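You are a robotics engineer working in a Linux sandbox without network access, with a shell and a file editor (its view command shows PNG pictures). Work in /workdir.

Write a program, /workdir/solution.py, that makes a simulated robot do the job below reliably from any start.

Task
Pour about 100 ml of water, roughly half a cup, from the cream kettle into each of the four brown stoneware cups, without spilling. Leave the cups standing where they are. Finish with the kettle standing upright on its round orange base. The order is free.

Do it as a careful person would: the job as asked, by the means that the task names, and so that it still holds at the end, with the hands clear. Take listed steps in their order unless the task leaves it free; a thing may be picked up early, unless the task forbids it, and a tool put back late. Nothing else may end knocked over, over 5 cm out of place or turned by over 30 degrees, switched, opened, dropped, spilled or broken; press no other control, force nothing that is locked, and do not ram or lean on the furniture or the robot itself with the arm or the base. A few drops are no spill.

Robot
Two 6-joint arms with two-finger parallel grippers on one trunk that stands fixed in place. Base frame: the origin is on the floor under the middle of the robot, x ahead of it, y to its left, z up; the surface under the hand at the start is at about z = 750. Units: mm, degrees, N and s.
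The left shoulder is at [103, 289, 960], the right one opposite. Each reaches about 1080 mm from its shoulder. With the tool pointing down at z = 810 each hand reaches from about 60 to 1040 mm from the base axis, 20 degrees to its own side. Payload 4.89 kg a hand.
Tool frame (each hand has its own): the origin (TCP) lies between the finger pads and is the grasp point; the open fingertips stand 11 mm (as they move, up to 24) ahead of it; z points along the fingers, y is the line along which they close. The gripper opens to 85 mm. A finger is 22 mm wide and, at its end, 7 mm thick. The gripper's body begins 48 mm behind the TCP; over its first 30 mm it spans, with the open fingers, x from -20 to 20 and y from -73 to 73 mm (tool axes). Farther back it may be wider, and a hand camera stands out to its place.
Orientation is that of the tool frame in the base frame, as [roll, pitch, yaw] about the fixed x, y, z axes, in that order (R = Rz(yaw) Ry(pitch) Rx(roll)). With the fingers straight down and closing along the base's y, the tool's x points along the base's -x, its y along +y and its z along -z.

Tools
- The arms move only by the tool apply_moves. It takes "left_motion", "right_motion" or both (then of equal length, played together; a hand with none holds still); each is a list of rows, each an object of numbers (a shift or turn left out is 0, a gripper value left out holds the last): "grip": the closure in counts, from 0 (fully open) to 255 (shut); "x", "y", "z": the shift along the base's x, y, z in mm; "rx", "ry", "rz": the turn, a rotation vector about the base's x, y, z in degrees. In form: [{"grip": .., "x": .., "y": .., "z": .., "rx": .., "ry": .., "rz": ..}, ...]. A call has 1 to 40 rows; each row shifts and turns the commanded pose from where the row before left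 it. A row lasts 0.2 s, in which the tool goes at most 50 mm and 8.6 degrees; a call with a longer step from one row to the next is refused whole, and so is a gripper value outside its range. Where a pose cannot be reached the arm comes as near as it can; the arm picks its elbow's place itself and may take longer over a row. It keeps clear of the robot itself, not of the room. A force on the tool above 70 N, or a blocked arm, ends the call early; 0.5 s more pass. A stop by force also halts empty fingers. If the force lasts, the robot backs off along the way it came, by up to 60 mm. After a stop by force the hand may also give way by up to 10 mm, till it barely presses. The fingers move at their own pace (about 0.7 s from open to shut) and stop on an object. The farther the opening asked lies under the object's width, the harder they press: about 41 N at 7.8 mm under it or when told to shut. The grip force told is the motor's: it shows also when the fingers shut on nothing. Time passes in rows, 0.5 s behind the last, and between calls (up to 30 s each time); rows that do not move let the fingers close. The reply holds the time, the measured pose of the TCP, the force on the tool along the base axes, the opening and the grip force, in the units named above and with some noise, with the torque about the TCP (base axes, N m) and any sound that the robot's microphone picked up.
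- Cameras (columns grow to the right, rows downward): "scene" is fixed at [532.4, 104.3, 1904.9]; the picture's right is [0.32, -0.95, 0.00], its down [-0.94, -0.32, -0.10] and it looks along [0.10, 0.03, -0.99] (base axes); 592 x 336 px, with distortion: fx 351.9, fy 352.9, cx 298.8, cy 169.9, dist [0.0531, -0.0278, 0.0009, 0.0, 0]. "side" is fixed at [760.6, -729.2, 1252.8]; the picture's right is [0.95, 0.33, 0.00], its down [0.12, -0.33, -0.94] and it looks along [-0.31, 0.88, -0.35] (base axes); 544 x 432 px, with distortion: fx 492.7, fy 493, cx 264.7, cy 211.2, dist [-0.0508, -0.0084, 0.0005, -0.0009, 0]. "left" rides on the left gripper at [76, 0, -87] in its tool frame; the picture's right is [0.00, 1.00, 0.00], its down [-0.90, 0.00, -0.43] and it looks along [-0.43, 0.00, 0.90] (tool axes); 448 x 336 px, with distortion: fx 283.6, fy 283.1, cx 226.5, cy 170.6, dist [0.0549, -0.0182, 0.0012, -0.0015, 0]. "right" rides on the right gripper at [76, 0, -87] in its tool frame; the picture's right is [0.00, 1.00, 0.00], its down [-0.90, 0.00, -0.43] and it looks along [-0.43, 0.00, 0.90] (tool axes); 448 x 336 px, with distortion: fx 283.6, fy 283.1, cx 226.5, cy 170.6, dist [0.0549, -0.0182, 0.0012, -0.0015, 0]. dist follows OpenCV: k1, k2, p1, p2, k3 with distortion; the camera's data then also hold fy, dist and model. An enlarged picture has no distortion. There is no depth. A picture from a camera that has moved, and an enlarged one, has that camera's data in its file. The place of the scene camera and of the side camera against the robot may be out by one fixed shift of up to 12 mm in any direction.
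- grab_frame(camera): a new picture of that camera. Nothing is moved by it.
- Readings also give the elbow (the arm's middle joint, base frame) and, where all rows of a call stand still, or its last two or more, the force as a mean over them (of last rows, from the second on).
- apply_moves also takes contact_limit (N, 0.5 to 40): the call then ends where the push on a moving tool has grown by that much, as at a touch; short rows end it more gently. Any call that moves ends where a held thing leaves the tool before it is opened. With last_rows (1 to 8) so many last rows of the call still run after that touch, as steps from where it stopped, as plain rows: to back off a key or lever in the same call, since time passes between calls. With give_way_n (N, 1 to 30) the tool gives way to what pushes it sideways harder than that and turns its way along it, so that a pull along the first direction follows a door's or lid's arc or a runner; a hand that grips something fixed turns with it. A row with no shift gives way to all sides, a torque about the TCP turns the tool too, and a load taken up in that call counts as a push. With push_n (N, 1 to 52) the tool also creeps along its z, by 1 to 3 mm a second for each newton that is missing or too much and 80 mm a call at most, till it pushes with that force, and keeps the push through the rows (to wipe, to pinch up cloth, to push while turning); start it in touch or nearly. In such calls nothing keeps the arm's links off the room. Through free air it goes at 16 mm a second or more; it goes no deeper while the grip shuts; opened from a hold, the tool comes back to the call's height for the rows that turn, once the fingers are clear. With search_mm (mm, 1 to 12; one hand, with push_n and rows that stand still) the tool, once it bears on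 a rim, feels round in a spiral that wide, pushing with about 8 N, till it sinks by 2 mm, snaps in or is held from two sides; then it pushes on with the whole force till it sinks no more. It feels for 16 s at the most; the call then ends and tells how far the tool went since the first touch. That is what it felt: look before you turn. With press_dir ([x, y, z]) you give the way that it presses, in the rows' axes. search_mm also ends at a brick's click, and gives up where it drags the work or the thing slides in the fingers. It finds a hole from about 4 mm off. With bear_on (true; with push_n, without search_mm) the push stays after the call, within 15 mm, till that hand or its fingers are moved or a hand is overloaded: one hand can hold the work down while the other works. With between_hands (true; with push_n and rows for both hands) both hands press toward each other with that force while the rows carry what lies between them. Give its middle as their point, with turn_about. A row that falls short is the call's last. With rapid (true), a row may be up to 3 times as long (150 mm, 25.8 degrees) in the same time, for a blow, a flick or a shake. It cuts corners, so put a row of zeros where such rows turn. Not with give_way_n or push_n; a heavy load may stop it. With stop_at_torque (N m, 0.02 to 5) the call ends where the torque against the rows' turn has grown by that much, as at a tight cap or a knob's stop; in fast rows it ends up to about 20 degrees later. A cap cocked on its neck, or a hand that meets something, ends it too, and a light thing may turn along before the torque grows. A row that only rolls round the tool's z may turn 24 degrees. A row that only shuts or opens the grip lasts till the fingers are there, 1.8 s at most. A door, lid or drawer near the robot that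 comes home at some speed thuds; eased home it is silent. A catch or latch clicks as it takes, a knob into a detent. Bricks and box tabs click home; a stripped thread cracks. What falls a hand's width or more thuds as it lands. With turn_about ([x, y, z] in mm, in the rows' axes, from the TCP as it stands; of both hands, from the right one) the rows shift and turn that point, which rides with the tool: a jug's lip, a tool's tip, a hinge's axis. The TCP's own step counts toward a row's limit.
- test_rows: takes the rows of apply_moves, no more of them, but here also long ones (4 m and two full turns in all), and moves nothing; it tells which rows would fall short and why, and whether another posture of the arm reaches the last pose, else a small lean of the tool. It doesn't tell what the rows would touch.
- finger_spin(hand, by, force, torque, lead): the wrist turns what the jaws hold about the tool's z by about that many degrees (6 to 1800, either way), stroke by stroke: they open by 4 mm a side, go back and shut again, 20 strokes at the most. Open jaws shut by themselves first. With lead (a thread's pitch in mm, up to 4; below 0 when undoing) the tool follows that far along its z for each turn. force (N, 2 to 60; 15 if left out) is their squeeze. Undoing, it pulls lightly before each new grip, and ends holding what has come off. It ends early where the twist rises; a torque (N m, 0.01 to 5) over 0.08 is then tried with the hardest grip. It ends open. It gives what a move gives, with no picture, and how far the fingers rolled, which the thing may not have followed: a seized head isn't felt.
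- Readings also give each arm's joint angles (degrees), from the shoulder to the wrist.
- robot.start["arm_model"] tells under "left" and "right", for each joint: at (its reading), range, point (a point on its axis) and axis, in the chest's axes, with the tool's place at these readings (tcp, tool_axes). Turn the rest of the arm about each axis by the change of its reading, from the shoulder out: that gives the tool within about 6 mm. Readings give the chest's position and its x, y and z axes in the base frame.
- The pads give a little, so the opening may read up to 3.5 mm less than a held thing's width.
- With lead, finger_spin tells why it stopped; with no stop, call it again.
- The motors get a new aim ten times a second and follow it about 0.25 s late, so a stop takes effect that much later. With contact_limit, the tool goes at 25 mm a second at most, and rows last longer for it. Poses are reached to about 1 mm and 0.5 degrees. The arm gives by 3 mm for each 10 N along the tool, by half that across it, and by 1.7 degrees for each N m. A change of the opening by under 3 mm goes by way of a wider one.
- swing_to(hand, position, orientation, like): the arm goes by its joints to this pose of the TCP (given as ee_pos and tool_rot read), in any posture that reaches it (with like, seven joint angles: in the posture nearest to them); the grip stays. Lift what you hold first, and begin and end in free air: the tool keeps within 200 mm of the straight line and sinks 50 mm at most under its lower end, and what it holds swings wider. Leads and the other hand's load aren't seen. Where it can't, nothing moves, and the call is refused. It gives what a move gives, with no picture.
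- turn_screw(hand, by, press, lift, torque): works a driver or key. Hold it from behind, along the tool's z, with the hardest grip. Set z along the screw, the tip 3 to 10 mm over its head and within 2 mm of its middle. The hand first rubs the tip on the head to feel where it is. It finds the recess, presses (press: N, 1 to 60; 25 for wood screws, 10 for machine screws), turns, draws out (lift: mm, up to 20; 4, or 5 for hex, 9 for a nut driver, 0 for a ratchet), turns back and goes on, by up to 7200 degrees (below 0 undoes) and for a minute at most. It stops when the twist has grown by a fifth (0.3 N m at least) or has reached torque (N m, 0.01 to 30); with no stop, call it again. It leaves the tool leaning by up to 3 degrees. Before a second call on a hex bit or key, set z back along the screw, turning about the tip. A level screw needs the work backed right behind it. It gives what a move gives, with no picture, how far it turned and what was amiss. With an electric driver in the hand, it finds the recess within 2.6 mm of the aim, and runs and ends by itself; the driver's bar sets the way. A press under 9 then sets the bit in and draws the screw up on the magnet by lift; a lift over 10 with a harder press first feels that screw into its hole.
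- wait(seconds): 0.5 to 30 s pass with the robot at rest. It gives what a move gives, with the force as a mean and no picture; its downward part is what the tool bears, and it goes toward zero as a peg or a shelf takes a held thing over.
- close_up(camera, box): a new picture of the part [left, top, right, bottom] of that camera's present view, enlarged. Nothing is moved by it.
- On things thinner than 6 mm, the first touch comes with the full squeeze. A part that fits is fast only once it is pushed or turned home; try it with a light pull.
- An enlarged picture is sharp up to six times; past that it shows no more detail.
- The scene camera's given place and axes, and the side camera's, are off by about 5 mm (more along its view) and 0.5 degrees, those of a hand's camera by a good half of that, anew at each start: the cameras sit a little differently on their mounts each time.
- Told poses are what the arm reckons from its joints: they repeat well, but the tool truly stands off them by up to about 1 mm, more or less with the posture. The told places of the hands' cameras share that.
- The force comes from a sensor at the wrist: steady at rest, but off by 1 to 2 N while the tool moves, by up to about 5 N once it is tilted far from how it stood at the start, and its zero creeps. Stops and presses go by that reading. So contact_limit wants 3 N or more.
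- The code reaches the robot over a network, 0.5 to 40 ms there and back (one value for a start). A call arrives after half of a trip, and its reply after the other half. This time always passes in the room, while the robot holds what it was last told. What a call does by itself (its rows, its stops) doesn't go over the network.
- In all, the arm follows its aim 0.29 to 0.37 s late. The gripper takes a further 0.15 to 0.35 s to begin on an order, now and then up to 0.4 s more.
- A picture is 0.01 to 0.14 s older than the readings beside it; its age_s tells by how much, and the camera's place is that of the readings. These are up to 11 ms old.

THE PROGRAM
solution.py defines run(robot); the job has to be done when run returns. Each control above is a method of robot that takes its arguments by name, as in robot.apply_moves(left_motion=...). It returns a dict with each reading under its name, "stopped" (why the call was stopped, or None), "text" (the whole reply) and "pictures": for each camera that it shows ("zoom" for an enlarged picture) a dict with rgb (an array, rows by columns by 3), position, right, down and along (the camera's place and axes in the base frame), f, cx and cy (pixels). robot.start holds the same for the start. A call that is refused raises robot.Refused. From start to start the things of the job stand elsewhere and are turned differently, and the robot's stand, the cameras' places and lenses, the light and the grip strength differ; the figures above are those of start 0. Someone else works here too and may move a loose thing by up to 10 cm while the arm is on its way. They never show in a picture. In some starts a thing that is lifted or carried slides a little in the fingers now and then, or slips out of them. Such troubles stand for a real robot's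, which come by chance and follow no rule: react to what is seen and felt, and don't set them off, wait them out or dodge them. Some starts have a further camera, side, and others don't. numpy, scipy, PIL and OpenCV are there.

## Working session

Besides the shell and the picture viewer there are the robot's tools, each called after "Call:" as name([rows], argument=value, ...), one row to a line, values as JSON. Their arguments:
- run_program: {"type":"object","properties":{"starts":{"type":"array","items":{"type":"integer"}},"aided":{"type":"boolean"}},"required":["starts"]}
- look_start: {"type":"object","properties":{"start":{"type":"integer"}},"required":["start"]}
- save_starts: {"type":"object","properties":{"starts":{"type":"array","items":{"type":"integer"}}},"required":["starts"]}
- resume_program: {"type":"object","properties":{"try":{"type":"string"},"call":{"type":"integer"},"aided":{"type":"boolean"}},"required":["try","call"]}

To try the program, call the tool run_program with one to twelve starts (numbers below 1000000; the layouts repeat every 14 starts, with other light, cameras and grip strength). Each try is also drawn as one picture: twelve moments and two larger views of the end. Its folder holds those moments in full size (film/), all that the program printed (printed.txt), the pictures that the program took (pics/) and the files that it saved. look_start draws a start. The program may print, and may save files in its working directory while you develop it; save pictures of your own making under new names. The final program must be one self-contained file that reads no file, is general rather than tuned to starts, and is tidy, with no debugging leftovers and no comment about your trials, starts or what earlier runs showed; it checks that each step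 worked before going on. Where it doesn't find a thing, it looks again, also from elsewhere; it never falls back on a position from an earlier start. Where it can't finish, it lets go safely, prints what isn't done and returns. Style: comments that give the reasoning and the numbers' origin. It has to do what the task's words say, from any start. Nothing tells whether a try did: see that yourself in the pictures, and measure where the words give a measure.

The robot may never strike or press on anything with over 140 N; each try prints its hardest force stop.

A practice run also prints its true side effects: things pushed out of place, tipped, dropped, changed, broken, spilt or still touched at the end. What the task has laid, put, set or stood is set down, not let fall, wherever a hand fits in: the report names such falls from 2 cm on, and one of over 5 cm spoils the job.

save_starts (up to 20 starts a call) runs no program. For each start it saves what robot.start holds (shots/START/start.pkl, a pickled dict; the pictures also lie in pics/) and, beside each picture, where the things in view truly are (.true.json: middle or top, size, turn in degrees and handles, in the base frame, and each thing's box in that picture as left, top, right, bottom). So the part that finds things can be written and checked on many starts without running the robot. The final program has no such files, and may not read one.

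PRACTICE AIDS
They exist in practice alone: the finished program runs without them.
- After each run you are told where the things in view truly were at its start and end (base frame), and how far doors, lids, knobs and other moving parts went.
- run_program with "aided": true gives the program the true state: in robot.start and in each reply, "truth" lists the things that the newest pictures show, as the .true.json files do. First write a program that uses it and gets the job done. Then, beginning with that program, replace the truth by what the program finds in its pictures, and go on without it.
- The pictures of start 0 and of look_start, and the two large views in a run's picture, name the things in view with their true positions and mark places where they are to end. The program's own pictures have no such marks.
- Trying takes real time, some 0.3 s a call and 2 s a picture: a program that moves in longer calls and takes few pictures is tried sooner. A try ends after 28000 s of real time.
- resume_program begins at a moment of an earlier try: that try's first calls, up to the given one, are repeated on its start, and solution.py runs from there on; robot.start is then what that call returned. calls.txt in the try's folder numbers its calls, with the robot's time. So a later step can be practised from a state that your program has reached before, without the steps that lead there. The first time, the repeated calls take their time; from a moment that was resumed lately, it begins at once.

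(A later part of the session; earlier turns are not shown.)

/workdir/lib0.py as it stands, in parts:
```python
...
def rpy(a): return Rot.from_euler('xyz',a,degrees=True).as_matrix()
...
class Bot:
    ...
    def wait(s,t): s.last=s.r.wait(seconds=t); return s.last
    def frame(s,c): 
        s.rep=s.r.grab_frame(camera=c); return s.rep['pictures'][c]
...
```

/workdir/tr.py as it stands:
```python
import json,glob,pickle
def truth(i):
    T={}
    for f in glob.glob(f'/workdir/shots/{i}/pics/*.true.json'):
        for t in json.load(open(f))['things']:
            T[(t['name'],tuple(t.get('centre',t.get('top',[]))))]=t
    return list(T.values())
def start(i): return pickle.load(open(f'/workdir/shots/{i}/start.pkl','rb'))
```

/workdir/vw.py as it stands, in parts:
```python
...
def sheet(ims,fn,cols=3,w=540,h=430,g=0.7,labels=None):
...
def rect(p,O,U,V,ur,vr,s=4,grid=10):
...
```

View /workdir/v/a.png

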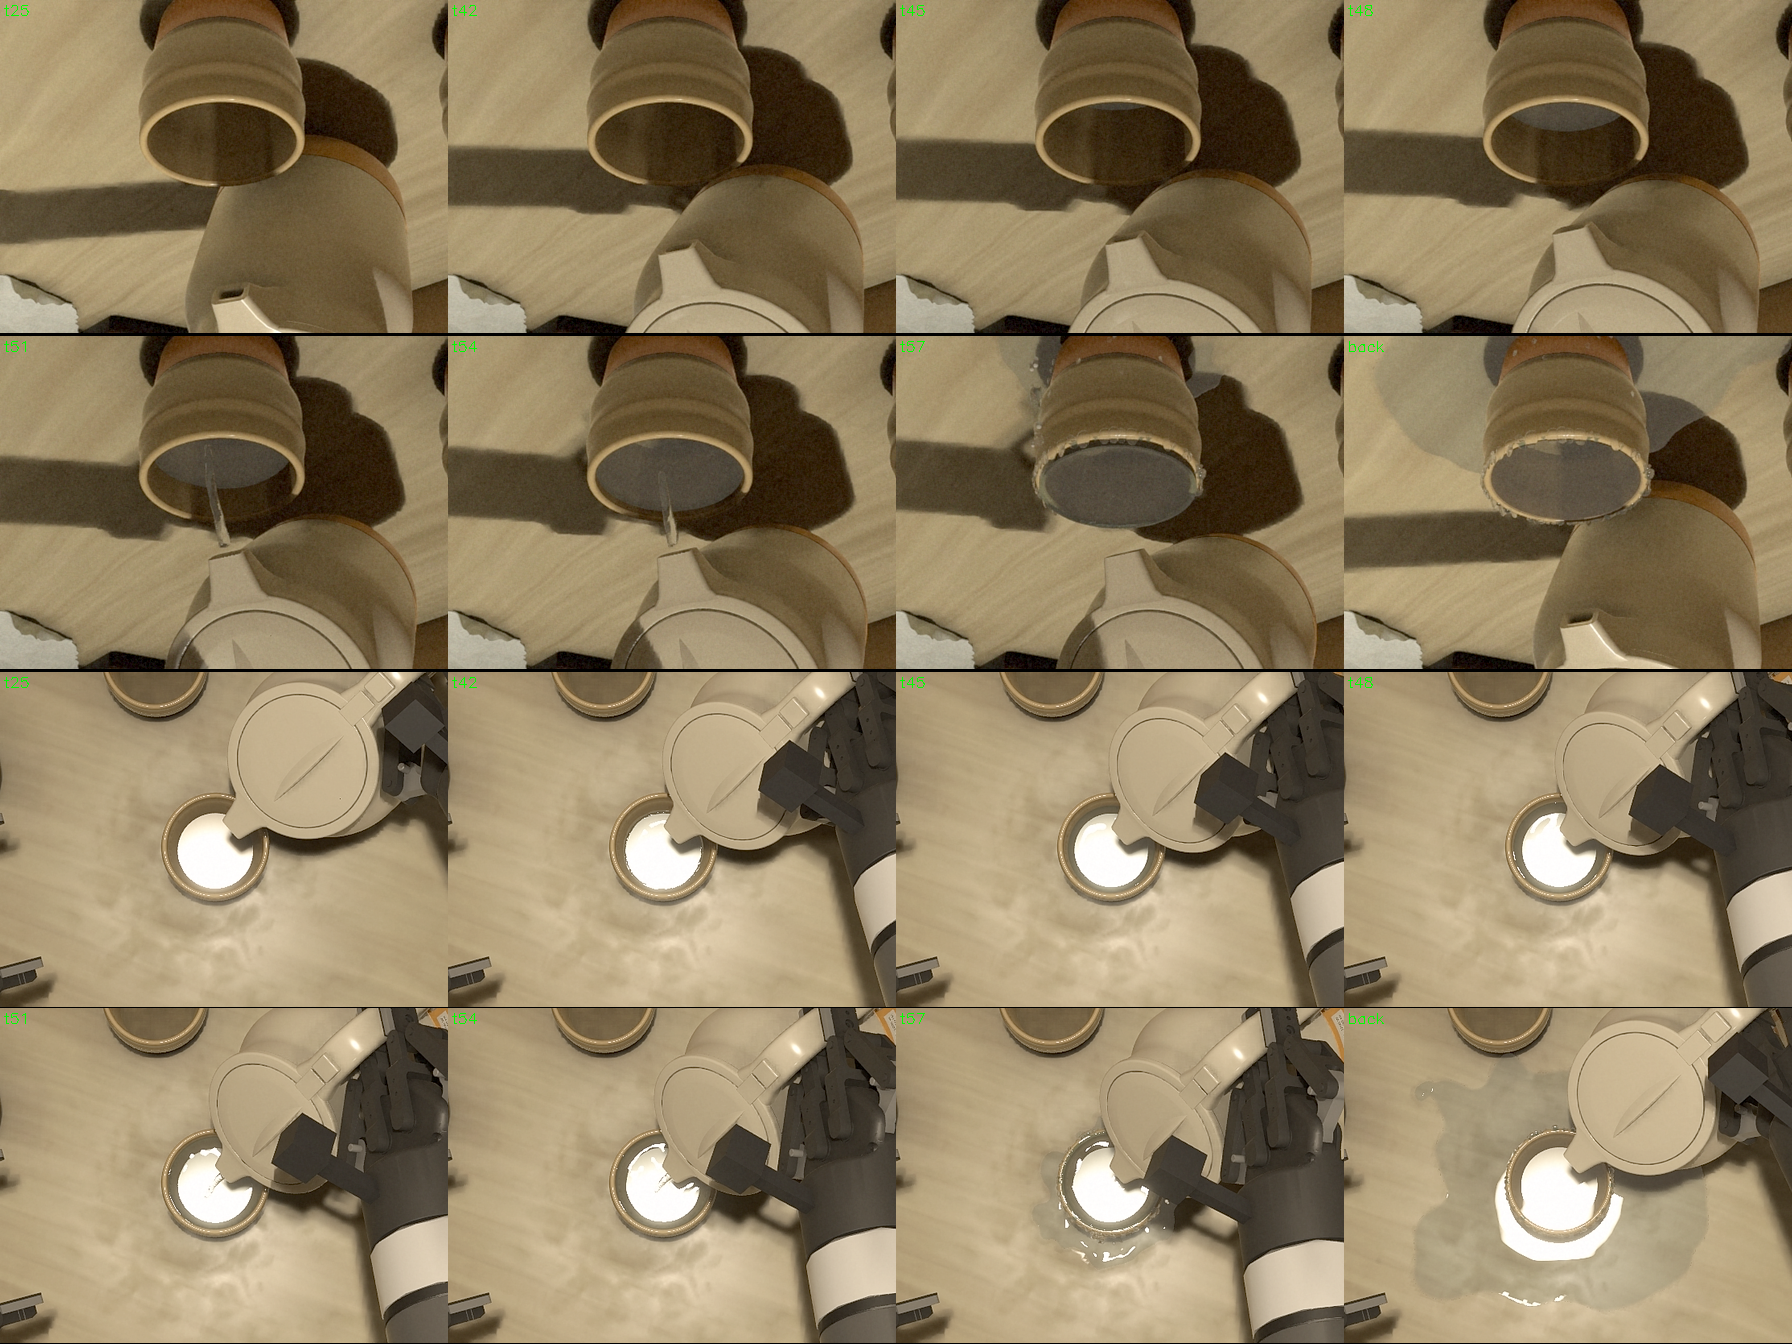

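```bash
cd /workdir; mkdir -p src; cat > src/a_geom.py <<'E'
"""Pour 100 ml from the kettle into each of four cups, then stand it on its base.

The kettle is too wide for the jaws, and a pinch on the sides of its handle cannot
bear its moment (13 N at 94 mm).  So the hand comes from the side, with one finger
through the handle's loop, and the pads' edges carry the moment.  What stays in a
tilted kettle depends on the tilt alone, so portions are dosed by angle; the water
line, seen by the hand's camera, checks each portion and corrects the next.

Units: mm, degrees, N, ml.  Poses are 4 x 4 matrices in the robot's base frame.
"""
import itertools

import cv2
import numpy as np
from scipy import ndimage
from scipy.optimize import least_squares
from scipy.spatial.transform import Rotation

DESK_Z = 750.0                      # given with the robot
CUP_COUNT, PORTION = 4, 100.0       # given with the task

# Sizes of the things, measured in enlarged pictures.  The kettle's frame has its
# origin in the middle of its foot, x toward the spout and z up.
BODY_R, NECK_R, SEAM_R, LID_Z = 61.0, 50.0, 43.5, 147.0
LIP = np.array([70.0, 0.0, 136.0])  # where the water leaves the spout
BAR_X = -94.0                       # the handle's upright bar, 16 thick and 22 wide
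CUP_R, CUP_H = 38.0, 71.0
BASE_R, BASE_H, POST_H = 69.0, 16.0, 13.0
CLUTTER_H = 30.0                    # phone, cord, cloth and the like are no higher
CARRY_Z = DESK_Z + CUP_H + 30.0     # a carried kettle's foot passes over the cups


class Trouble(Exception):
    """A step did not work; the text says which."""


# ---------------------------------------------------------------- geometry

def shift(x=0.0, y=0.0, z=0.0):
    pose = np.eye(4)
    pose[:3, 3] = x, y, z
    return pose


def turn(x=0.0, y=0.0, z=0.0):
    """The pose that turns by a rotation vector."""
    pose = np.eye(4)
    pose[:3, :3] = Rotation.from_rotvec([x, y, z], degrees=True).as_matrix()
    return pose


def turn_of(pose):
    return Rotation.from_matrix(pose[..., :3, :3]).as_rotvec(degrees=True)


def place(pose, points):
    """Points of a pose's frame (or of a stack of poses) in the frame above it."""
    points = np.asarray(points, float)
    if points.ndim == 1:
        return pose[..., :3, :3] @ points + pose[..., :3, 3]
    return points @ np.swapaxes(pose[..., :3, :3], -1, -2) + pose[..., None, :3, 3]


def bearing(vector):
    return np.degrees(np.arctan2(vector[1], vector[0]))


def length(vectors):
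    return np.linalg.norm(vectors, axis=-1)


def circle(radius, z, count):
    angle = np.linspace(0, 2 * np.pi, count, endpoint=False)
    return np.column_stack([radius * np.cos(angle), radius * np.sin(angle), np.full(count, z)])


def standing(xy, yaw, z=DESK_Z):
    """The pose of an upright thing."""
    return shift(xy[0], xy[1], z) @ turn(z=yaw)


def hand_facing(heading, pitch):
    """The tool turned toward `heading` and `pitch` under the level, camera on top."""
    return turn(z=heading + 180) @ turn(y=-90 - pitch)


def handle_grip(side):
    """The tool in the kettle's frame; side +1 has the spout to the hand's left.

    At 40 degrees the pads cross the bar over 29 mm, lever enough for the kettle's
    moment, the wrist stays above the cups and the knuckle just clears the neck.
    At this height the inner finger passes right under the handle's top.
    """
    return shift(BAR_X, 6.0 * side, 106.0) @ hand_facing(-90 * side, 40.0)


E
cat > src/c_arm.py <<'E'
# ---------------------------------------------------------------- the room and the arms

# The kettle's hull as points: foot, belly, shoulder, top, spout and handle.
HULL = np.vstack([circle(BODY_R, z, 16) for z in (0, 33, 66, 100)]
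                 + [circle(NECK_R, LID_Z, 8), [LIP, (-102, 0, 140), (-102, 0, 30), (-90, 0, 12)]])
# The hand as balls (x, y, z in the tool's frame, radius): fingers, knuckles, body, camera.
HAND = np.array([(0, 18, 8, 18), (0, -18, 8, 18), (0, 45, -50, 30), (0, -45, -50, 30),
                 (0, 0, -100, 50), (-30, 0, -130, 45), (0, 0, -170, 50), (85, 0, -100, 30)], float)


class Room:
    """What stands in the way, as far as it has been seen."""

    def __init__(self, far_wall, left_wall):
        self.far_wall, self.left_wall = far_wall, left_wall
        self.cups = []
        self.kettle = None          # its pose while it stands free
        self.bare = None            # function: distance from the nearest clutter

    def gap(self, points, low=True):
        """Distance of points from walls and tall things; with `low`, from all else too."""
        xy, z = points[..., :2], points[..., 2]

        def pillar(centre, radius, height):
            out, up = length(xy - centre) - radius, z - DESK_Z - height
            return np.where((out > 0) & (up > 0), np.hypot(out, up), np.maximum(out, up))

        # Sockets and switches stand 10 out of the side wall.  The corner is kept
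        # clear as a whole: it is too dark there to outline the clear bottle in it.
        gaps = [self.far_wall - xy[..., 0], self.left_wall - xy[..., 1],
                pillar((self.far_wall - 40, self.left_wall - 65), 35, 190)]
        gaps += [pillar(cup, CUP_R, CUP_H) for cup in self.cups]
        if self.kettle is not None:
            gaps.append(pillar(self.kettle[:2, 3], 105, LID_Z + 5))
        if low:
            gaps.append(z - DESK_Z)
            if self.bare:
                gaps.append(np.maximum(self.bare(xy), z - DESK_Z - CLUTTER_H))
        return np.min(gaps, axis=0)


def timed(poses, step, swing):
    """Resamples a finely drawn path to rows of at most `step` mm and `swing` degrees.

    The speed rises and falls over four rows, so that the water does not slop.
    """
    spots, turns = poses[:, :3, 3], turn_of(poses[1:] @ np.linalg.inv(poses[:-1]))
    cost = np.maximum(length(np.diff(spots, axis=0)) / step, length(turns) / swing)
    clock = np.concatenate([[0], np.cumsum(cost + 1e-9)])
    pace = np.cumsum(np.convolve(np.ones(int(np.ceil(clock[-1]))), np.ones(4)))
    rows = []
    for at in np.interp(pace / pace[-1] * clock[-1], clock, np.arange(len(poses))):
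        i = min(int(at), len(poses) - 2)
        pose = turn(*turns[i] * (at - i)) @ poses[i]
        pose[:3, 3] = spots[i] + (spots[i + 1] - spots[i]) * (at - i)
        rows.append(pose)
    return np.array(rows)


def between(start, end, count=8):
    """The straight path from one pose to another."""
    rotation = turn_of(end @ np.linalg.inv(start))
    poses = np.array([turn(*rotation * t) @ start for t in np.linspace(0, 1, count)])
    poses[:, :3, 3] = np.linspace(start[:3, 3], end[:3, 3], count)
    return poses


class Arm:
    """One arm: what it can reach, and its motions."""

    # Link lengths, from the joints' points in robot.start["arm_model"].
    UPPER, FORE, ASIDE, WRIST, TOOL = 425.0, 392.0, 134.0, 100.0, 242.0

    def __init__(self, robot, name):
        self.robot, self.name = robot, name
        self.inward = -1 if name == "left" else 1       # the arms mirror each other
        model = robot.start["arm_model"][name]
        self.foot = np.add(robot.start["chest position"], model["point"][0])
        self.limits = np.delete(np.array(model["range"]), 2, axis=0)    # joint 3 is a blank
        self.reply = robot.start
        self.aim = self.pose()      # the commanded pose, from which rows count
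        self.load = None            # the kettle's pose in the tool's frame while it is held
        self.room = None

    def read(self, what):
        return np.array(self.reply[f"{self.name}_{what}"], float)

    def pose(self):
        pose = shift(*self.read("ee_pos"))
        pose[:3, :3] = Rotation.from_euler("xyz", self.read("tool_rot"), degrees=True).as_matrix()
        return pose

    def posture(self, poses):
        """Joint angles (elbow up, as at the start), spare reach and the links as balls."""
        tool_x, tool_z = poses[:, :3, 0], poses[:, :3, 2]
        wrist = poses[:, :3, 3] - self.TOOL * tool_z
        span = wrist - self.foot
        away = np.maximum(length(span[:, :2]), self.ASIDE + 1)
        pan = np.arctan2(span[:, 1], span[:, 0]) - np.arcsin(self.inward * self.ASIDE / away)
        out = np.column_stack([np.cos(pan), np.sin(pan), 0 * pan])
        up = np.array([0.0, 0.0, 1.0])
        across = np.cross(up, out)
        link = np.cross(tool_z, across)
        link /= length(link)[:, None] + 1e-9
        r, h = np.sum((span - self.WRIST * link) * out, 1), span[:, 2] - self.WRIST * link[:, 2]
        bend = np.arccos(np.clip((r * r + h * h - self.UPPER ** 2 - self.FORE ** 2)
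                                 / (2 * self.UPPER * self.FORE), -1, 1))
        lean = np.arctan2(r, h) - np.arctan2(self.FORE * np.sin(bend),
                                             self.UPPER + self.FORE * np.cos(bend))
        nod = lean + bend + np.arctan2(link[:, 2], np.sum(link * out, 1))
        sway = np.arccos(np.clip(self.inward * np.sum(tool_z * across, 1), -1, 1))
        roll = np.arctan2(np.sum(np.cross(tool_x, link) * tool_z, 1), -np.sum(link * tool_x, 1))
        joints = np.column_stack([self.inward * pan, lean, bend, nod, sway, self.inward * roll])
        elbow = self.foot + self.UPPER * (out * np.sin(lean)[:, None] + up * np.cos(lean)[:, None])
        end = self.foot + out * r[:, None] + up * h[:, None]
        balls = np.stack([elbow, (elbow + end) / 2, end, wrist - 1.15 * self.WRIST * link,
                          wrist - 15 * tool_z], axis=1)
        return np.degrees(joints), self.UPPER + self.FORE - np.hypot(r, h), balls

    def margin(self, poses, load=None, low=True):
        """The least room to spare along a path, in mm; under 0 it cannot be played."""
        poses = np.asarray(poses)
        joints, reach, balls = self.posture(poses)
        if np.any(np.abs(np.diff(joints[:, 5])) > 180):     # the last joint would pass its stop
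            return -np.inf
        spare = np.minimum(joints - self.limits[:, 0], self.limits[:, 1] - joints)
        # A degree of a joint counts as 4 mm.  The links are 60 in radius, and they
        # and the hand keep 15 off things, which covers the scene camera's error.
        margins = [4 * (spare.min() - 2), reach.min() - 6, self.room.gap(balls).min() - 60 - 15,
                   (self.room.gap(place(poses, HAND[:, :3])) - HAND[:, 3]).min() - 15]
        if load is not None:
            margins.append(self.room.gap(place(poses @ load, HULL), low).min() - 5)
        return min(margins)

    def routes(self, goal):
        """Smooth paths to a pose, direct or by a waypoint, turning either way round."""
        start = self.aim
        pivot = np.zeros(3) if self.load is None else place(self.load, (0, 0, 0))
        first, last = place(start, pivot), place(goal, pivot)
        yaw = (bearing(goal[:, 1]) - bearing(start[:, 1]) + 180) % 360 - 180
        rest = turn_of(np.linalg.inv(turn(z=yaw) @ start) @ goal)
        top = max(first[2], last[2])
        vias = [((first + last) / 2, 0.5, 0.5)]
        for x, y, rise, shares in itertools.product(
                (450, 570, 690), (150, 300, 450), (0, 100),
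                ((0.5, 0.5), (0.15, 0.85), (0, 0.6), (0.4, 1), (0, 1))):
            vias.append(((x, self.foot[1] + self.inward * y, top + rise), *shares))
        for (via, early, late), spin in itertools.product(vias, (yaw, yaw - np.copysign(360, yaw))):
            knots = np.array([(*first, 0), (*via, early), (*via, late), (*last, 1)])
            legs = np.maximum(length(np.diff(knots[:, :3], axis=0)), 5 * abs(spin) * np.diff(knots[:, 3]))
            yield legs.sum(), (knots, legs, spin, rest, pivot)

    def draw(self, knots, legs, spin, rest, pivot):
        """The poses along one of the routes."""
        clock = np.concatenate([[0], np.cumsum(legs + 1e-6)])
        at = np.linspace(-0.07, 1.07, 72) * clock[-1]
        line = np.column_stack([np.interp(at, clock, column) for column in knots.T])
        line = ndimage.uniform_filter1d(line, 9, axis=0, mode="nearest")    # rounds the corners
        poses = np.tile(np.eye(4), (len(line), 1, 1))
        poses[:, :3, :3] = (Rotation.from_rotvec(line[:, 3:] * (0, 0, spin), degrees=True).as_matrix()
                            @ self.aim[:3, :3]
                            @ Rotation.from_rotvec(line[:, 3:] * rest, degrees=True).as_matrix())
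        poses[:, :3, 3] = line[:, :3] - poses[:, :3, :3] @ pivot
        return poses

    def route(self, goal):
        """The shortest path to a pose that is no tighter than its ends, or None."""
        need = min(10, self.margin([self.aim], self.load) - 3, self.margin([goal], self.load) - 3)
        for _, way in sorted(self.routes(goal), key=lambda found: found[0]):
            poses = self.draw(*way)
            if self.margin(poses, self.load) >= need:
                return poses
        return None

    def travel(self, goal):
        poses = self.route(goal)
        if poses is None:
            raise Trouble("there is no free way for the arm")
        self.follow(timed(poses, *((48, 8.4) if self.load is None else (35, 7))))

    def play(self, poses, **options):
        """Plays one row for each pose; gives the reason if it was stopped on the way."""
        for begin in range(0, len(poses), 40):
            rows = []
            for pose in poses[begin:begin + 40]:
                step = *(pose[:3, 3] - self.aim[:3, 3]), *turn_of(pose @ np.linalg.inv(self.aim))
                rows.append(dict(zip(("x", "y", "z", "rx", "ry", "rz"), map(float, step))))
                self.aim = pose
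            self.reply = self.robot.apply_moves(**{f"{self.name}_motion": rows}, **options)
            if self.reply["stopped"]:
                self.aim = self.pose()
                return self.reply["stopped"]
        return None

    def follow(self, poses):
        stopped = self.play(poses)
        if stopped:
            raise Trouble(stopped)

    def line(self, goal, step, swing=5):
        self.follow(timed(between(self.aim, goal), step, swing))

    def jaws(self, closure):
        self.reply = self.robot.apply_moves(**{f"{self.name}_motion": [{"grip": closure}]})

    def borne(self, seconds=1.0):
        """The downward force on the tool at rest; the sensor's zero creeps by 0.1 N in 5 s."""
        self.reply = self.robot.wait(seconds=seconds)
        return -self.read("mean force")[2]


E
cat > src/x_plan.py <<'E'
def pouring(cup, heading, tilt):
    s, c = np.sin(np.radians(tilt)), np.cos(np.radians(tilt))
    back = 12.0
    height = max(14 + LIP[2] * c - (LIP[0] - BODY_R) * s, CUP_H + max(24, (3 + (CUP_R - back) * c) / s))
    return standing(cup, heading) @ shift(-back, 0, height) @ turn(y=tilt) @ shift(*-LIP)
def hover(cup, heading):
    return standing(cup, heading, CARRY_Z) @ shift(-LIP[0] - 40)
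CAM=np.array([76.,0,-87])
def viewing(load, target, yaw, down=56):
    tool = standing((0,0), yaw, CARRY_Z) @ np.linalg.inv(load)
    cam = place(tool, CAM); ahead = tool[:2,2]/length(tool[:2,2]); d=(cam[2]-target[2])/np.tan(np.radians(down))
    spout = np.array([np.cos(np.radians(yaw)),np.sin(np.radians(yaw))])
    return shift(*(np.array(target[:2]) - ahead*d + 0.0*spout - cam[:2])) @ tool
def pour_options(arm, load, cup, t0, t1):
    G=np.linalg.inv(load); out=[]
    for h in range(0,360,10):
        look=viewing(load,(*cup,DESK_Z+CUP_H),h)
        P=np.concatenate([between(look,hover(cup,h)@G,4), between(hover(cup,h),pouring(cup,h,t0),6)@G,[pouring(cup,h,t)@G for t in np.linspace(t0,t1,4)]])
        keep=arm.room.cups; arm.room.cups=[c for c in keep if length(np.subtract(c,cup))>1]
        m=min(arm.margin(P,load,False), 30 if arm.margin(P,load)>0 else -1)
        arm.room.cups=keep
        if m>0: out.append((m,h,look))
    return out
def place_options(arm,load,base):
    G=np.linalg.inv(load); out=[]
    for h in range(0,360,10):
        look=viewing(load,(*base,DESK_Z+BASE_H),h); top=standing(base,h,CARRY_Z)@G; low=standing(base,h,DESK_Z+BASE_H)@G
        m=min(arm.margin(np.concatenate([between(look,top,4),between(top,low,4)]),load,False),arm.margin([low,low@shift(z=-60)]))
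        if m>0: out.append((m,h,look))
    return out
def choose(arm,opts):
    q0=arm.posture(arm.aim[None])[0][0,5]
    return max(opts,key=lambda o:min(o[0],30)-0.1*abs(arm.posture(o[2][None])[0][0,5]-q0))
E
cat > t1.py <<'E'
exec(open('src/a_geom.py').read()+open('src/c_arm.py').read()+open('src/x_plan.py').read())
from tr import *
import time
class R: pass
def lay(i):
    T=truth(i); g=lambda n:[t for t in T if t['name']==n]
    k=g('electric kettle')[0]; K=standing(k['centre'],k['yaw']+180)@shift(16)
    ph=g('mobile phone')[0]['centre']
    return K,[np.array(c['centre'][:2]) for c in g('stoneware cup')],[np.array(b['top'][:2]) for b in g('kettle base') if 'top' in b][0],990+ph[0]-563,590+ph[1]-429
if __name__=='__main__':
  for i in range(14):
    r=R(); r.start=start(i); K,cups,base,fw,lw=lay(i); room=Room(fw,lw); room.cups=cups
    print('---',i)
    for h in('left','right'):
        a=Arm(r,h); a.room=room
        if i==0: print(a.posture(a.aim[None])[0].round(1),a.read('joint angles'))
        for s in(1,-1):
            G=handle_grip(s); L=np.linalg.inv(G); T=K@G
            m=min(a.margin([shift(z=80)@T@shift(z=-60),T@shift(z=-60),T]),a.margin([T,shift(z=100)@T],L,False))
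            o=f'{h} {s:2d} grasp {m:5.0f} q7 {a.posture(T[None])[0][0,5]:5.0f}'
            if h=='left':
                f=lambda op:f'{len(op)}/{max([x[0] for x in op],default=0):.0f}'
                o+=' first '+' '.join(f(pour_options(a,L,c,35,50)) for c in cups)+' last '+' '.join(f(pour_options(a,L,c,58,75)) for c in cups)+' base '+f(place_options(a,L,base))
            print(o)
E
python3 t1.py
```

```text
--- 0
[[-18.1 -24.5 117.   92.5  90.  -18.1]] [-18.2 -24.5   0.  117.   92.5  90.  -18.2]
left  1 grasp  -175 q7   -25 first 7/25 3/25 6/25 13/30 last 7/25 3/25 5/22 14/30 base 4/19
left -1 grasp    60 q7   138 first 0/0 5/25 11/25 7/30 last 0/0 3/17 10/25 8/30 base 3/20
[[30.5  9.2 84.2 93.3 89.9 30.6]] [30.5  9.3  0.  84.2 93.3 90.  30.6]
right  1 grasp    68 q7    64
right -1 grasp    68 q7   -64
--- 1
left  1 grasp    68 q7  -121 first 7/25 3/25 4/22 11/30 last 7/25 3/25 4/30 13/30 base 3/22
left -1 grasp   -43 q7    33 first 3/30 4/22 5/25 18/30 last 4/19 1/10 4/25 17/30 base 5/25
right  1 grasp   -16 q7   177
right -1 grasp    68 q7    -1
--- 2
left  1 grasp  -158 q7   -38 first 0/0 5/25 2/3 12/30 last 0/0 5/25 5/12 12/30 base 4/19
left -1 grasp    35 q7   116 first 2/16 0/0 7/25 7/30 last 0/0 1/12 6/25 6/30 base 3/20
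right  1 grasp    65 q7    86
right -1 grasp    10 q7   -52
--- 3
left  1 grasp    53 q7   -65 first 0/0 2/7 11/30 10/30 last 0/0 2/7 11/30 10/30 base 4/19
left -1 grasp    68 q7    71 first 2/30 3/30 2/27 17/30 last 2/21 0/0 2/9 17/30 base 3/20
right  1 grasp    68 q7   135
right -1 grasp   -71 q7   -24
--- 4
left  1 grasp   -30 q7   -15 first 4/25 0/0 6/25 8/25 last 4/25 0/0 7/25 7/25 base 4/19
left -1 grasp    60 q7   151 first 2/27 2/25 15/30 1/0 last 2/13 0/0 15/30 1/0 base 3/20
right  1 grasp    68 q7    59
right -1 grasp    68 q7   -72
--- 5
left  1 grasp  -232 q7   -12 first 4/25 0/0 12/30 7/25 last 4/25 0/0 13/30 8/25 base 7/56
left -1 grasp    34 q7   160 first 5/25 1/19 16/30 2/20 last 2/25 0/0 18/30 2/18 base 7/25
right  1 grasp   -48 q7    41
right -1 grasp    36 q7  -109
--- 6
left  1 grasp  -115 q7   -32 first 0/0 4/25 9/25 13/30 last 0/0 4/25 10/25 14/30 base 4/19
left -1 grasp    68 q7   123 first 1/22 4/30 5/25 16/30 last 0/0 1/12 5/25 15/30 base 3/20
right  1 grasp    68 q7    81
right -1 grasp   -16 q7   -58
--- 7
left  1 grasp    58 q7   102 first 5/25 1/2 9/27 9/30 last 5/25 2/9 10/27 17/30 base 4/19
left -1 grasp    57 q7   -38 first 3/25 6/25 2/11 19/30 last 2/19 8/25 8/16 19/30 base 3/20
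right  1 grasp    58 q7   -29
right -1 grasp    68 q7   114
--- 8
left  1 grasp    38 q7    62 first 7/30 0/0 10/30 19/30 last 7/30 0/0 13/30 19/30 base 4/19
left -1 grasp    27 q7   -73 first 3/15 2/30 16/30 19/30 last 7/17 0/0 16/30 19/30 base 3/20
right  1 grasp   -39 q7   -18
right -1 grasp    27 q7   145
--- 9
left  1 grasp    35 q7    79 first 2/25 10/25 10/25 3/30 last 3/25 10/25 9/25 5/30 base 4/19
left -1 grasp    -5 q7   -60 first 3/20 2/5 10/25 6/25 last 2/22 4/12 11/25 8/27 base 3/20
right  1 grasp   -16 q7   -27
right -1 grasp    65 q7   126
--- 10
left  1 grasp  -399 q7   -20 first 4/30 0/0 12/30 10/30 last 4/30 0/0 16/30 15/30 base 4/19
left -1 grasp   -25 q7   151 first 0/0 7/30 10/30 14/30 last 0/0 6/25 14/30 15/30 base 3/20
right  1 grasp  -172 q7    46
right -1 grasp   -25 q7  -106
--- 11
left  1 grasp  -176 q7   -31 first 5/30 4/30 10/30 13/30 last 5/30 3/30 10/27 12/30 base 4/19
left -1 grasp    68 q7   127 first 6/30 4/30 13/30 7/30 last 5/30 2/13 13/30 11/30 base 3/20
right  1 grasp    68 q7    73
right -1 grasp    68 q7   -54
--- 12
left  1 grasp   -35 q7    59 first 0/0 6/25 2/11 26/30 last 0/0 6/25 3/11 24/30 base 4/19
left -1 grasp   -16 q7   -85 first 3/21 3/24 7/30 25/30 last 0/0 3/25 5/30 25/30 base 3/20
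right  1 grasp  -173 q7   -22
right -1 grasp    68 q7   142
--- 13
left  1 grasp    68 q7   111 first 1/6 4/30 22/30 15/30 last 0/0 4/30 21/30 15/30 base 4/19
left -1 grasp   -58 q7   -38 first 1/9 5/30 20/30 16/30 last 0/0 2/30 20/30 14/30 base 3/20
right  1 grasp    -5 q7   -46
right -1 grasp    55 q7    96
```

```bash
cd /workdir; python3 - <<'E'
import re
s=open('src/a_geom.py').read()
s=s.replace('''camera on top."""
    return turn(z=heading + 180) @ turn(y=-90 - pitch)''','''camera underneath."""
    return turn(z=heading) @ turn(y=90 + pitch)''')
open('src/a_geom.py','w').write(s)
s=open('src/c_arm.py').read()
s=s.replace('(85, 0, -100, 30)','(82, 0, -100, 18)')
open('src/c_arm.py','w').write(s)
s=open('src/x_plan.py').read()
s=s.replace('down=56','down=37').replace('yaw, CARRY_Z) @ np.linalg.inv(load)','yaw, CARRY_Z+20) @ np.linalg.inv(load)').replace('0.0*spout','0*spout')
open('src/x_plan.py','w').write(s)
E
time python3 t1.py
```

```text
--- 0
[[-18.1 -24.5 117.   92.5  90.  -18.1]] [-18.2 -24.5   0.  117.   92.5  90.  -18.2]
left  1 grasp  -175 q7   155 first 7/30 4/30 3/23 23/30 last 8/30 4/27 4/20 25/30 base 4/19
left -1 grasp    60 q7   -42 first 0/0 6/30 12/30 12/30 last 1/3 4/17 10/30 15/30 base 3/20
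[[30.5  9.2 84.2 93.3 89.9 30.6]] [30.5  9.3  0.  84.2 93.3 90.  30.6]
right  1 grasp    68 q7  -116
right -1 grasp    68 q7   116
--- 1
left  1 grasp    68 q7    59 first 13/30 7/30 6/22 11/30 last 14/30 7/30 4/30 13/30 base 5/28
left -1 grasp   -43 q7  -147 first 7/30 8/30 7/30 15/30 last 7/26 5/30 4/30 14/30 base 7/23
right  1 grasp    41 q7    -3
right -1 grasp   -23 q7   179
--- 2
left  1 grasp  -158 q7   142 first 0/0 9/30 2/3 19/30 last 0/0 9/30 5/12 18/30 base 4/19
left -1 grasp     9 q7   -64 first 0/0 2/18 11/30 8/30 last 0/0 4/22 9/30 6/30 base 3/20
right  1 grasp    65 q7   -94
right -1 grasp     9 q7   128
--- 3
left  1 grasp    53 q7   115 first 4/30 4/30 16/30 7/30 last 2/21 4/30 16/30 6/30 base 4/19
left -1 grasp    68 q7  -109 first 4/30 5/30 7/30 9/30 last 3/19 2/13 6/30 9/30 base 3/20
right  1 grasp    68 q7   -45
right -1 grasp   -71 q7   156
--- 4
left  1 grasp   -30 q7   165 first 9/30 2/12 4/16 11/30 last 9/30 1/2 4/21 10/30 base 4/19
left -1 grasp    60 q7   -29 first 6/30 2/9 9/30 3/19 last 4/16 2/2 9/30 3/20 base 3/20
right  1 grasp    68 q7  -121
right -1 grasp    68 q7   108
--- 5
left  1 grasp  -232 q7   168 first 5/30 4/30 20/30 11/30 last 6/30 4/30 21/30 12/30 base 9/46
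left -1 grasp     3 q7   -20 first 9/30 4/30 18/30 5/30 last 6/30 3/20 18/30 7/30 base 8/49
right  1 grasp   -48 q7  -139
right -1 grasp     3 q7    71
--- 6
left  1 grasp  -115 q7   148 first 1/1 9/30 9/30 18/30 last 0/0 9/30 11/30 19/30 base 4/19
left -1 grasp    52 q7   -57 first 0/0 7/30 7/30 16/30 last 0/0 4/30 6/30 14/30 base 3/20
right  1 grasp    68 q7   -99
right -1 grasp   -16 q7   122
--- 7
left  1 grasp    37 q7   -78 first 6/30 1/2 14/30 11/30 last 6/30 2/9 20/30 15/30 base 4/19
left -1 grasp    57 q7   142 first 4/30 8/30 7/30 11/30 last 3/19 10/30 13/30 11/30 base 3/20
right  1 grasp    37 q7   151
right -1 grasp    68 q7   -66
--- 8
left  1 grasp     8 q7  -118 first 16/30 3/20 10/30 24/30 last 18/30 3/14 13/30 24/30 base 4/19
left -1 grasp    27 q7   107 first 11/30 3/20 14/30 24/30 last 14/30 1/1 13/30 23/30 base 3/20
right  1 grasp   -39 q7   162
right -1 grasp    27 q7   -35
--- 9
left  1 grasp     3 q7  -101 first 2/27 14/30 6/30 9/30 last 3/30 14/30 5/26 11/30 base 4/19
left -1 grasp    -5 q7   120 first 7/30 2/5 13/30 8/30 last 5/30 4/12 13/30 9/30 base 3/20
right  1 grasp   -16 q7   153
right -1 grasp    65 q7   -54
--- 10
left  1 grasp  -399 q7   160 first 8/30 1/20 20/30 6/30 last 8/30 0/0 25/30 10/30 base 4/19
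left -1 grasp   -25 q7   -29 first 1/13 9/30 19/30 9/30 last 0/0 6/30 23/30 9/30 base 3/20
right  1 grasp  -172 q7  -134
right -1 grasp   -25 q7    74
--- 11
left  1 grasp  -176 q7   149 first 8/30 11/30 6/30 21/30 last 8/30 8/30 5/25 21/30 base 4/19
left -1 grasp    68 q7   -53 first 9/30 9/30 8/30 15/30 last 6/30 6/30 8/30 19/30 base 3/20
right  1 grasp    68 q7  -107
right -1 grasp    68 q7   126
--- 12
left  1 grasp   -35 q7  -121 first 3/28 11/30 8/30 26/30 last 3/22 11/30 9/30 24/30 base 4/19
left -1 grasp   -16 q7    95 first 3/28 5/30 12/30 27/30 last 2/13 6/30 9/30 25/30 base 3/20
right  1 grasp  -173 q7   158
right -1 grasp    68 q7   -38
--- 13
left  1 grasp    67 q7   -69 first 3/16 10/30 20/30 20/30 last 2/10 10/30 18/30 19/30 base 4/19
left -1 grasp   -58 q7   142 first 3/16 10/30 18/30 21/30 last 1/6 6/30 17/30 18/30 base 3/20
right  1 grasp    -5 q7   134
right -1 grasp    55 q7   -84
real	0m12.962s
user	0m13.064s
sys	0m0.067s
```

```bash
cd /workdir; python3 -c "
import pickle;from vw import *
o=pickle.load(open('runs/002_start13/e1.pkl','rb'))
sheet([rect(o[k],[0,0,750],[0,-1,0],[1,0,0],(-650,-350),(750,1050),2,10) for k in ('hand_b','scene_b')]+[rect(o['hand_k'],[0,0,750],[0,-1,0],[1,0,0],(-250,50),(750,1050),2,10)],'v/b.png',3,600,600,0.5)
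"
cat > t2.py <<'E'
from t1 import *
def diag(a,P,L):
    P=np.asarray(P); j,reach,balls=a.posture(P); sp=np.minimum(j-a.limits[:,0],a.limits[:,1]-j)
    return ' '.join(f'{x:4.0f}' for x in [sp.min(),reach.min(),a.room.gap(balls).min()-60,(a.room.gap(place(P,HAND[:,:3]))-HAND[:,3]).min(),a.room.gap(place(P@L,HULL),False).min()])
for i,c,s in [(0,(816,315),-1),(2,(959,114),-1),(2,(959,114),1),(6,(973,362),-1),(6,(973,362),1)]:
    r=R(); r.start=start(i); K,cups,base,fw,lw=lay(i); room=Room(fw+10,lw); room.cups=[x for x in cups if length(x-c)>3]
    a=Arm(r,'left'); a.room=room; G=handle_grip(s); L=np.linalg.inv(G); print(i,c,s)
    for h in range(-30,150,15):
        h*=s
        print(h,'look',diag(a,[viewing(L,(*c,821),h)],L),'| hover',diag(a,[hover(c,h)@G],L),'| 35-50',diag(a,[pouring(c,h,t)@G for t in (35,50)],L),'| 75',diag(a,[pouring(c,h,t)@G for t in (58,75)],L))
E
python3 t2.py
```

```text
0 (816, 315) -1
30 look   -2  -83  -19   25    1 | hover   24   98  199  115   30 | 35-50   -2  -29   35   87  -28 | 75   -2 -113  -43   47  -25
15 look   -2  -23   50   77    4 | hover   39  181  185  116   30 | 35-50   20   15   85   89  -13 | 75   -2  -83   -2   77   -2
0 look   33   48  124  109   20 | hover   33  269  159  113   33 | 35-50   39   69  138   92   10 | 75   -2  -43   48  101   23
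-15 look   30  126  198  137   47 | hover   30  348  139  113   38 | 35-50   28  134  161   96    3 | 75   13    7  103  106   22
-30 look   31  202  189  135   66 | hover   36  398  120  119   50 | 35-50   18  210  146  102   20 | 75   14   71  159  115   22
-45 look   38  267  171  136   51 | hover   43  415   78  100   72 | 35-50   15  278  131  102   55 | 75    2  171  154  128   56
-60 look   50  324  149  136   50 | hover   44  406   18   52   91 | 35-50   23  300  105  100   90 | 75    4  226   74  131   91
-75 look   50  369  125  138   50 | hover   50  373  -37   16   70 | 35-50   38  307   65   81   68 | 75   19  237   58  123   80
-90 look   46  396   85  139   50 | hover   59  321  -85   -4   63 | 35-50   55  308   19   63   59 | 75   38  264   49  114   59
-105 look   45  400   27  140   50 | hover   70  259 -122   -7   54 | 35-50   63  294  -23   50   31 | 75   49  284   42   88   32
-120 look   49  379  -24  116   50 | hover   69  193 -145  -20   11 | 35-50   67  257  -56   23    9 | 75   48  280    2   74   21
-135 look   56  337  -67   70   50 | hover   62  126 -153  -16   25 | 35-50   65  213  -81   31   20 | 75   49  253  -35   68   19
2 (959, 114) -1
30 look   -2 -298 -162 -118 -142 | hover   -2 -129   56  100   30 | 35-50   -2 -238 -108  -28    5 | 75   -2 -312 -193  -96   10
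15 look   -2 -246  -93  -66 -139 | hover   -2  -50  126  114   30 | 35-50   -2 -200  -58   10   -9 | 75   -2 -290 -158  -66   -4
0 look   -2 -180  -19  -34 -123 | hover   32   35  185  120   34 | 35-50   -2 -151   -5   48    0 | 75   -2 -256 -114  -31    7
-15 look   -2 -104   55    0  -96 | hover   31  120  231  113   53 | 35-50   -2  -94   47   75   38 | 75   -2 -212  -62   -0   42
-30 look   -2  -26  124   35  -60 | hover   31  186  204  118   66 | 35-50   -2  -25   94   90   43 | 75   -2 -157   -5   22   32
-45 look   33   44  183   68  -28 | hover   39  220  176  119   58 | 35-50   16   51  134   99   34 | 75   -2  -85   63   43   19
-60 look   42  105  187   85    5 | hover   52  227  149  116   36 | 35-50   16  102  134   89   22 | 75   -0   27  119   61    7
-75 look   54  155  171   98   36 | hover   67  211  121   71    9 | 35-50   26  115   95   57    4 | 75    8   38   60   45   -2
-90 look   69  192  166  105   50 | hover   65  175   81   23  -20 | 35-50   40  120   75   23  -20 | 75   24   58   50   23  -20
-105 look   71  211  153   98   50 | hover   59  122   43  -35  -48 | 35-50   52  117   69  -24  -60 | 75   42   82   56  -13  -60
-120 look   71  208  125   85   50 | hover   42   60   19  -88  -74 | 35-50   50   97   71  -68  -96 | 75   47   97   43  -46  -96
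-135 look   69  183   91   68   50 | hover   -2   -6  -20 -134 -109 | 35-50   41   58   76 -105 -123 | 75   47   84   44  -75 -124
2 (959, 114) 1
-30 look   -2 -156 -162 -118 -142 | hover   36   61   25  100   66 | 35-50   -2 -131 -108  -28   43 | 75   -2 -238 -186  -96   32
-15 look   -2  -77  -93  -66 -139 | hover   55  140   53  113   53 | 35-50   -2  -75  -58   10   38 | 75   -2 -191 -145  -66   42
0 look   11    5  -19  -34 -123 | hover   76  205   93  122   34 | 35-50   -2  -13   -5   48    0 | 75   -2 -137  -95  -31    7
15 look   49   81   29    0  -96 | hover   74  237  125  114   30 | 35-50   41   57   47   75   -9 | 75   -2  -73  -40   -0   -4
30 look   65  141   53   35  -60 | hover   73  231  155  113   30 | 35-50   60  122   94   86    5 | 75   18   12   16   22   10
45 look   69  183   91   68  -28 | hover   68  199  149  113   30 | 35-50   58  141  112   88   -9 | 75   51   95   71   43   -2
60 look   71  208  125   85    5 | hover   62  149  144  116   33 | 35-50   55  133   82   89   -4 | 75   46   87   72   61    3
75 look   71  211  153   98   36 | hover   51   87  149   71    9 | 35-50   52  116   72   57    4 | 75   47   98   49   45   -2
90 look   69  192  166  105   62 | hover   23   20  159   23  -20 | 35-50   48   78   78   23  -20 | 75   48   97   42   23  -20
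105 look   54  155  171   98   75 | hover   -2  -48  118  -35  -48 | 35-50   30   32   72  -24  -60 | 75   45   70   46  -13  -60
120 look   42  105  187   85   68 | hover   -2 -111   55  -88  -74 | 35-50   -2  -17   68  -68  -96 | 75   31   33   52  -46  -96
135 look   33   44  183   68   52 | hover   -2 -169  -20 -134 -109 | 35-50   -2  -64   70 -105 -123 | 75   -2   -9   42  -75 -124
6 (973, 362) -1
30 look   -2 -212 -126  -82 -106 | hover   -2  -17   92  119   57 | 35-50   -2 -165  -72    8   27 | 75   -2 -255 -150  -60   30
15 look   -2 -146  -57  -30 -103 | hover   37   68  162  120   79 | 35-50   -2 -117  -22   46   63 | 75   -2 -221 -109  -30   64
0 look   -2  -70   17    2  -87 | hover   31  153  154  134  106 | 35-50   -2  -59   31   84   89 | 75   -2 -177  -59    5   84
-15 look   14    8   91   36  -60 | hover   31  220  131  146  102 | 35-50   15    9   83  111   89 | 75   -2 -123   -4   36   78
-30 look   33   78  160   71  -24 | hover   39  255   99   99   75 | 35-50   16   86  130  119   70 | 75   -2  -51   52   58   65
-45 look   42  139  160  104    8 | hover   52  262   36   53   48 | 35-50   16  137  113   82   45 | 75   -0   62  107   79   46
-60 look   54  190  136  121   41 | hover   68  246  -27    5   19 | 35-50   26  150   70   53   18 | 75    8   73   68   61   18
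-75 look   69  227  105  134   52 | hover   69  209  -85  -31   -9 | 35-50   41  155   21   25  -18 | 75   24   93   72   31  -15
-90 look   73  246   43  138   52 | hover   63  155 -135  -51  -23 | 35-50   56  152  -26  -14  -29 | 75   42  118   46    6  -28
-105 look   73  242  -18  118   60 | hover   53   93 -173  -54  -27 | 35-50   54  131  -69  -33  -25 | 75   52  132   -1   -1  -28
-120 look   73  218  -72   69   79 | hover   28   27 -196  -67  -38 | 35-50   50   92 -104  -32  -60 | 75   52  119  -44  -10  -60
-135 look   70  174 -118   23   99 | hover   -2  -38 -203  -98  -73 | 35-50   38   48 -128  -69  -87 | 75   48   90  -81  -39  -88
6 (973, 362) 1
-30 look   -2 -193 -175  -82 -106 | hover   17   11 -195  -42   75 | 35-50   -2 -147 -147    8   70 | 75   -2 -241 -150  -60   65
-15 look   -2 -125 -195  -33 -103 | hover   34   91 -161   -6  102 | 35-50   -2  -98 -146   20   89 | 75   -2 -204 -134  -30   78
0 look   -2  -47 -197  -41  -87 | hover   54  171 -115   42  106 | 35-50   -2  -43 -136   42   89 | 75   -2 -158 -147    5   84
15 look   32   36 -182  -33  -60 | hover   74  238  -61   99   79 | 35-50   23   19 -121   61   63 | 75   -2 -104 -155   36   64
30 look   59  113 -155  -11  -24 | hover   68  272   -6  133   57 | 35-50   52   88  -93   88   27 | 75   -2  -41 -148   49   30
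45 look   70  174 -118   23  -20 | hover   69  267   52  114   43 | 35-50   65  155  -57  100    9 | 75   35   42 -123   66   29
60 look   73  218  -72   69  -22 | hover   72  235  112  113   40 | 35-50   62  177  -22   96   12 | 75   57  133  -87   91   43
75 look   73  242  -18  118    9 | hover   66  184  142  107   45 | 35-50   59  169   16   93   11 | 75   51  123  -65   81   26
90 look   73  246   43  138   43 | hover   59  122  151   59   16 | 35-50   56  152   59   59   16 | 75   52  133  -25   59   16
105 look   69  227  105  134   73 | hover   40   54  155    1  -12 | 35-50   53  113  101   12  -24 | 75   52  133   23   23  -24
120 look   54  190  136  121  103 | hover   -2  -14   91  -52  -38 | 35-50   45   67   91  -32  -60 | 75   50  105   73  -10  -60
135 look   42  139  160  104  120 | hover   -2  -77   16  -98  -73 | 35-50   22   18   73  -69  -87 | 75   44   68   74  -39  -88
```

View /workdir/v/b.png

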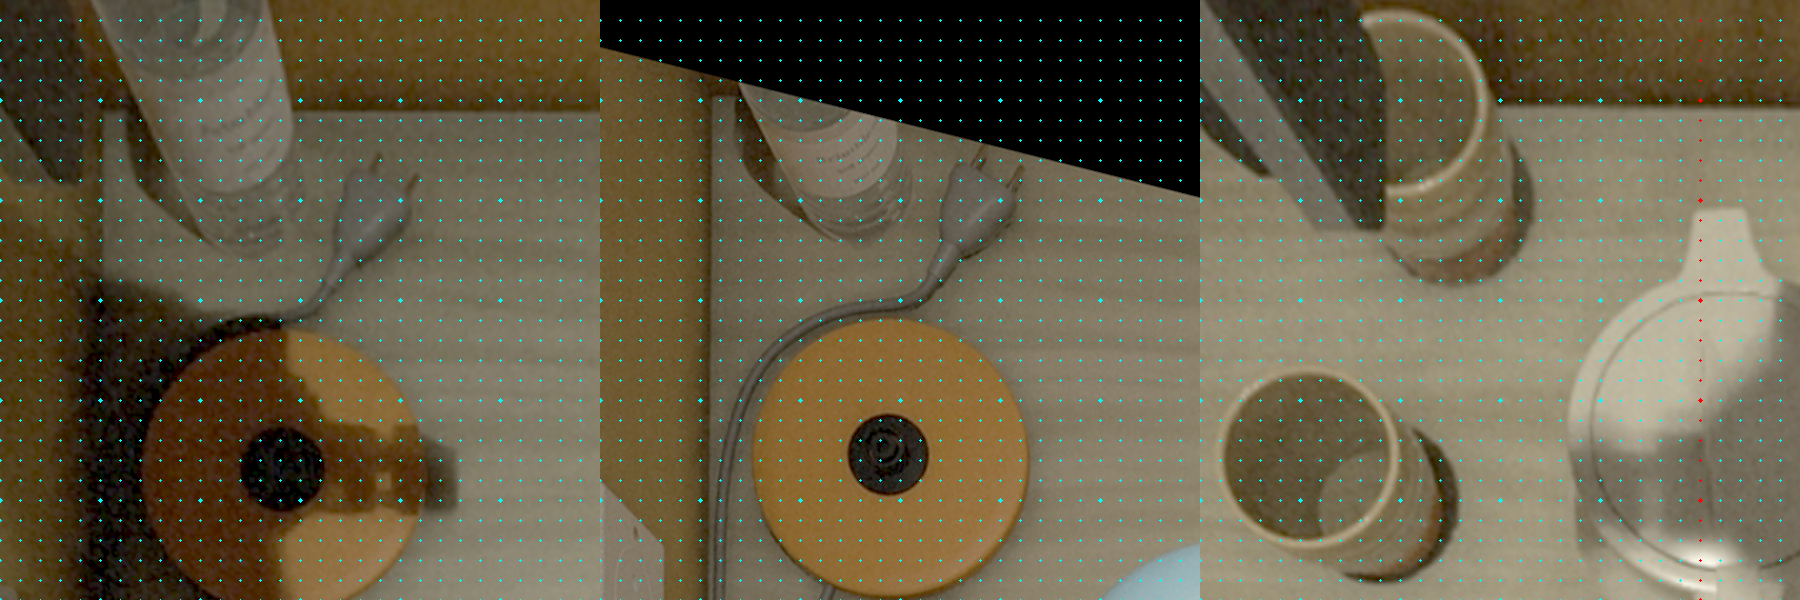

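```bash
cd /workdir; python3 -c "
from tr import *;from vw import *
ims=[start(i)['pictures'][h]['rgb'][190:] for i in range(9) for h in ('left','right')]
sheet(ims,'v/b.png',3,582,190,0.55)
from lib0 import rpy
for i in range(6):
  s=start(i)
  for h in ('left',):
    p=s['pictures'][h];R=rpy(s[h+'_tool_rot']);print((R.T@(p['position']-s[h+'_ee_pos'])).round(1),(R.T@p['along']).round(3),p['f'],p['cx'],p['cy'],p['dist'])
"
```

```text
[ 75.2   0.6 -86.8] [-0.43  -0.001  0.903] 283.6 226.5 170.6 [ 0.0549 -0.0182  0.0012 -0.0015  0.    ]
[ 75.3   0.6 -86.3] [-0.43   0.001  0.903] 283.6 226.5 170.6 [ 0.0549 -0.0182  0.0012 -0.0015  0.    ]
[ 75.8   0.9 -86.8] [-0.429 -0.001  0.904] 283.6 226.5 170.6 [ 0.0549 -0.0182  0.0012 -0.0015  0.    ]
[ 76.9   0.9 -86.6] [-0.43   0.     0.903] 283.6 226.5 170.6 [ 0.0549 -0.0182  0.0012 -0.0015  0.    ]
[ 77.2  -0.  -86.7] [-0.431  0.001  0.902] 283.6 226.5 170.6 [ 0.0549 -0.0182  0.0012 -0.0015  0.    ]
[ 76.6   1.  -86.6] [-0.431  0.     0.902] 283.6 226.5 170.6 [ 0.0549 -0.0182  0.0012 -0.0015  0.    ]
```

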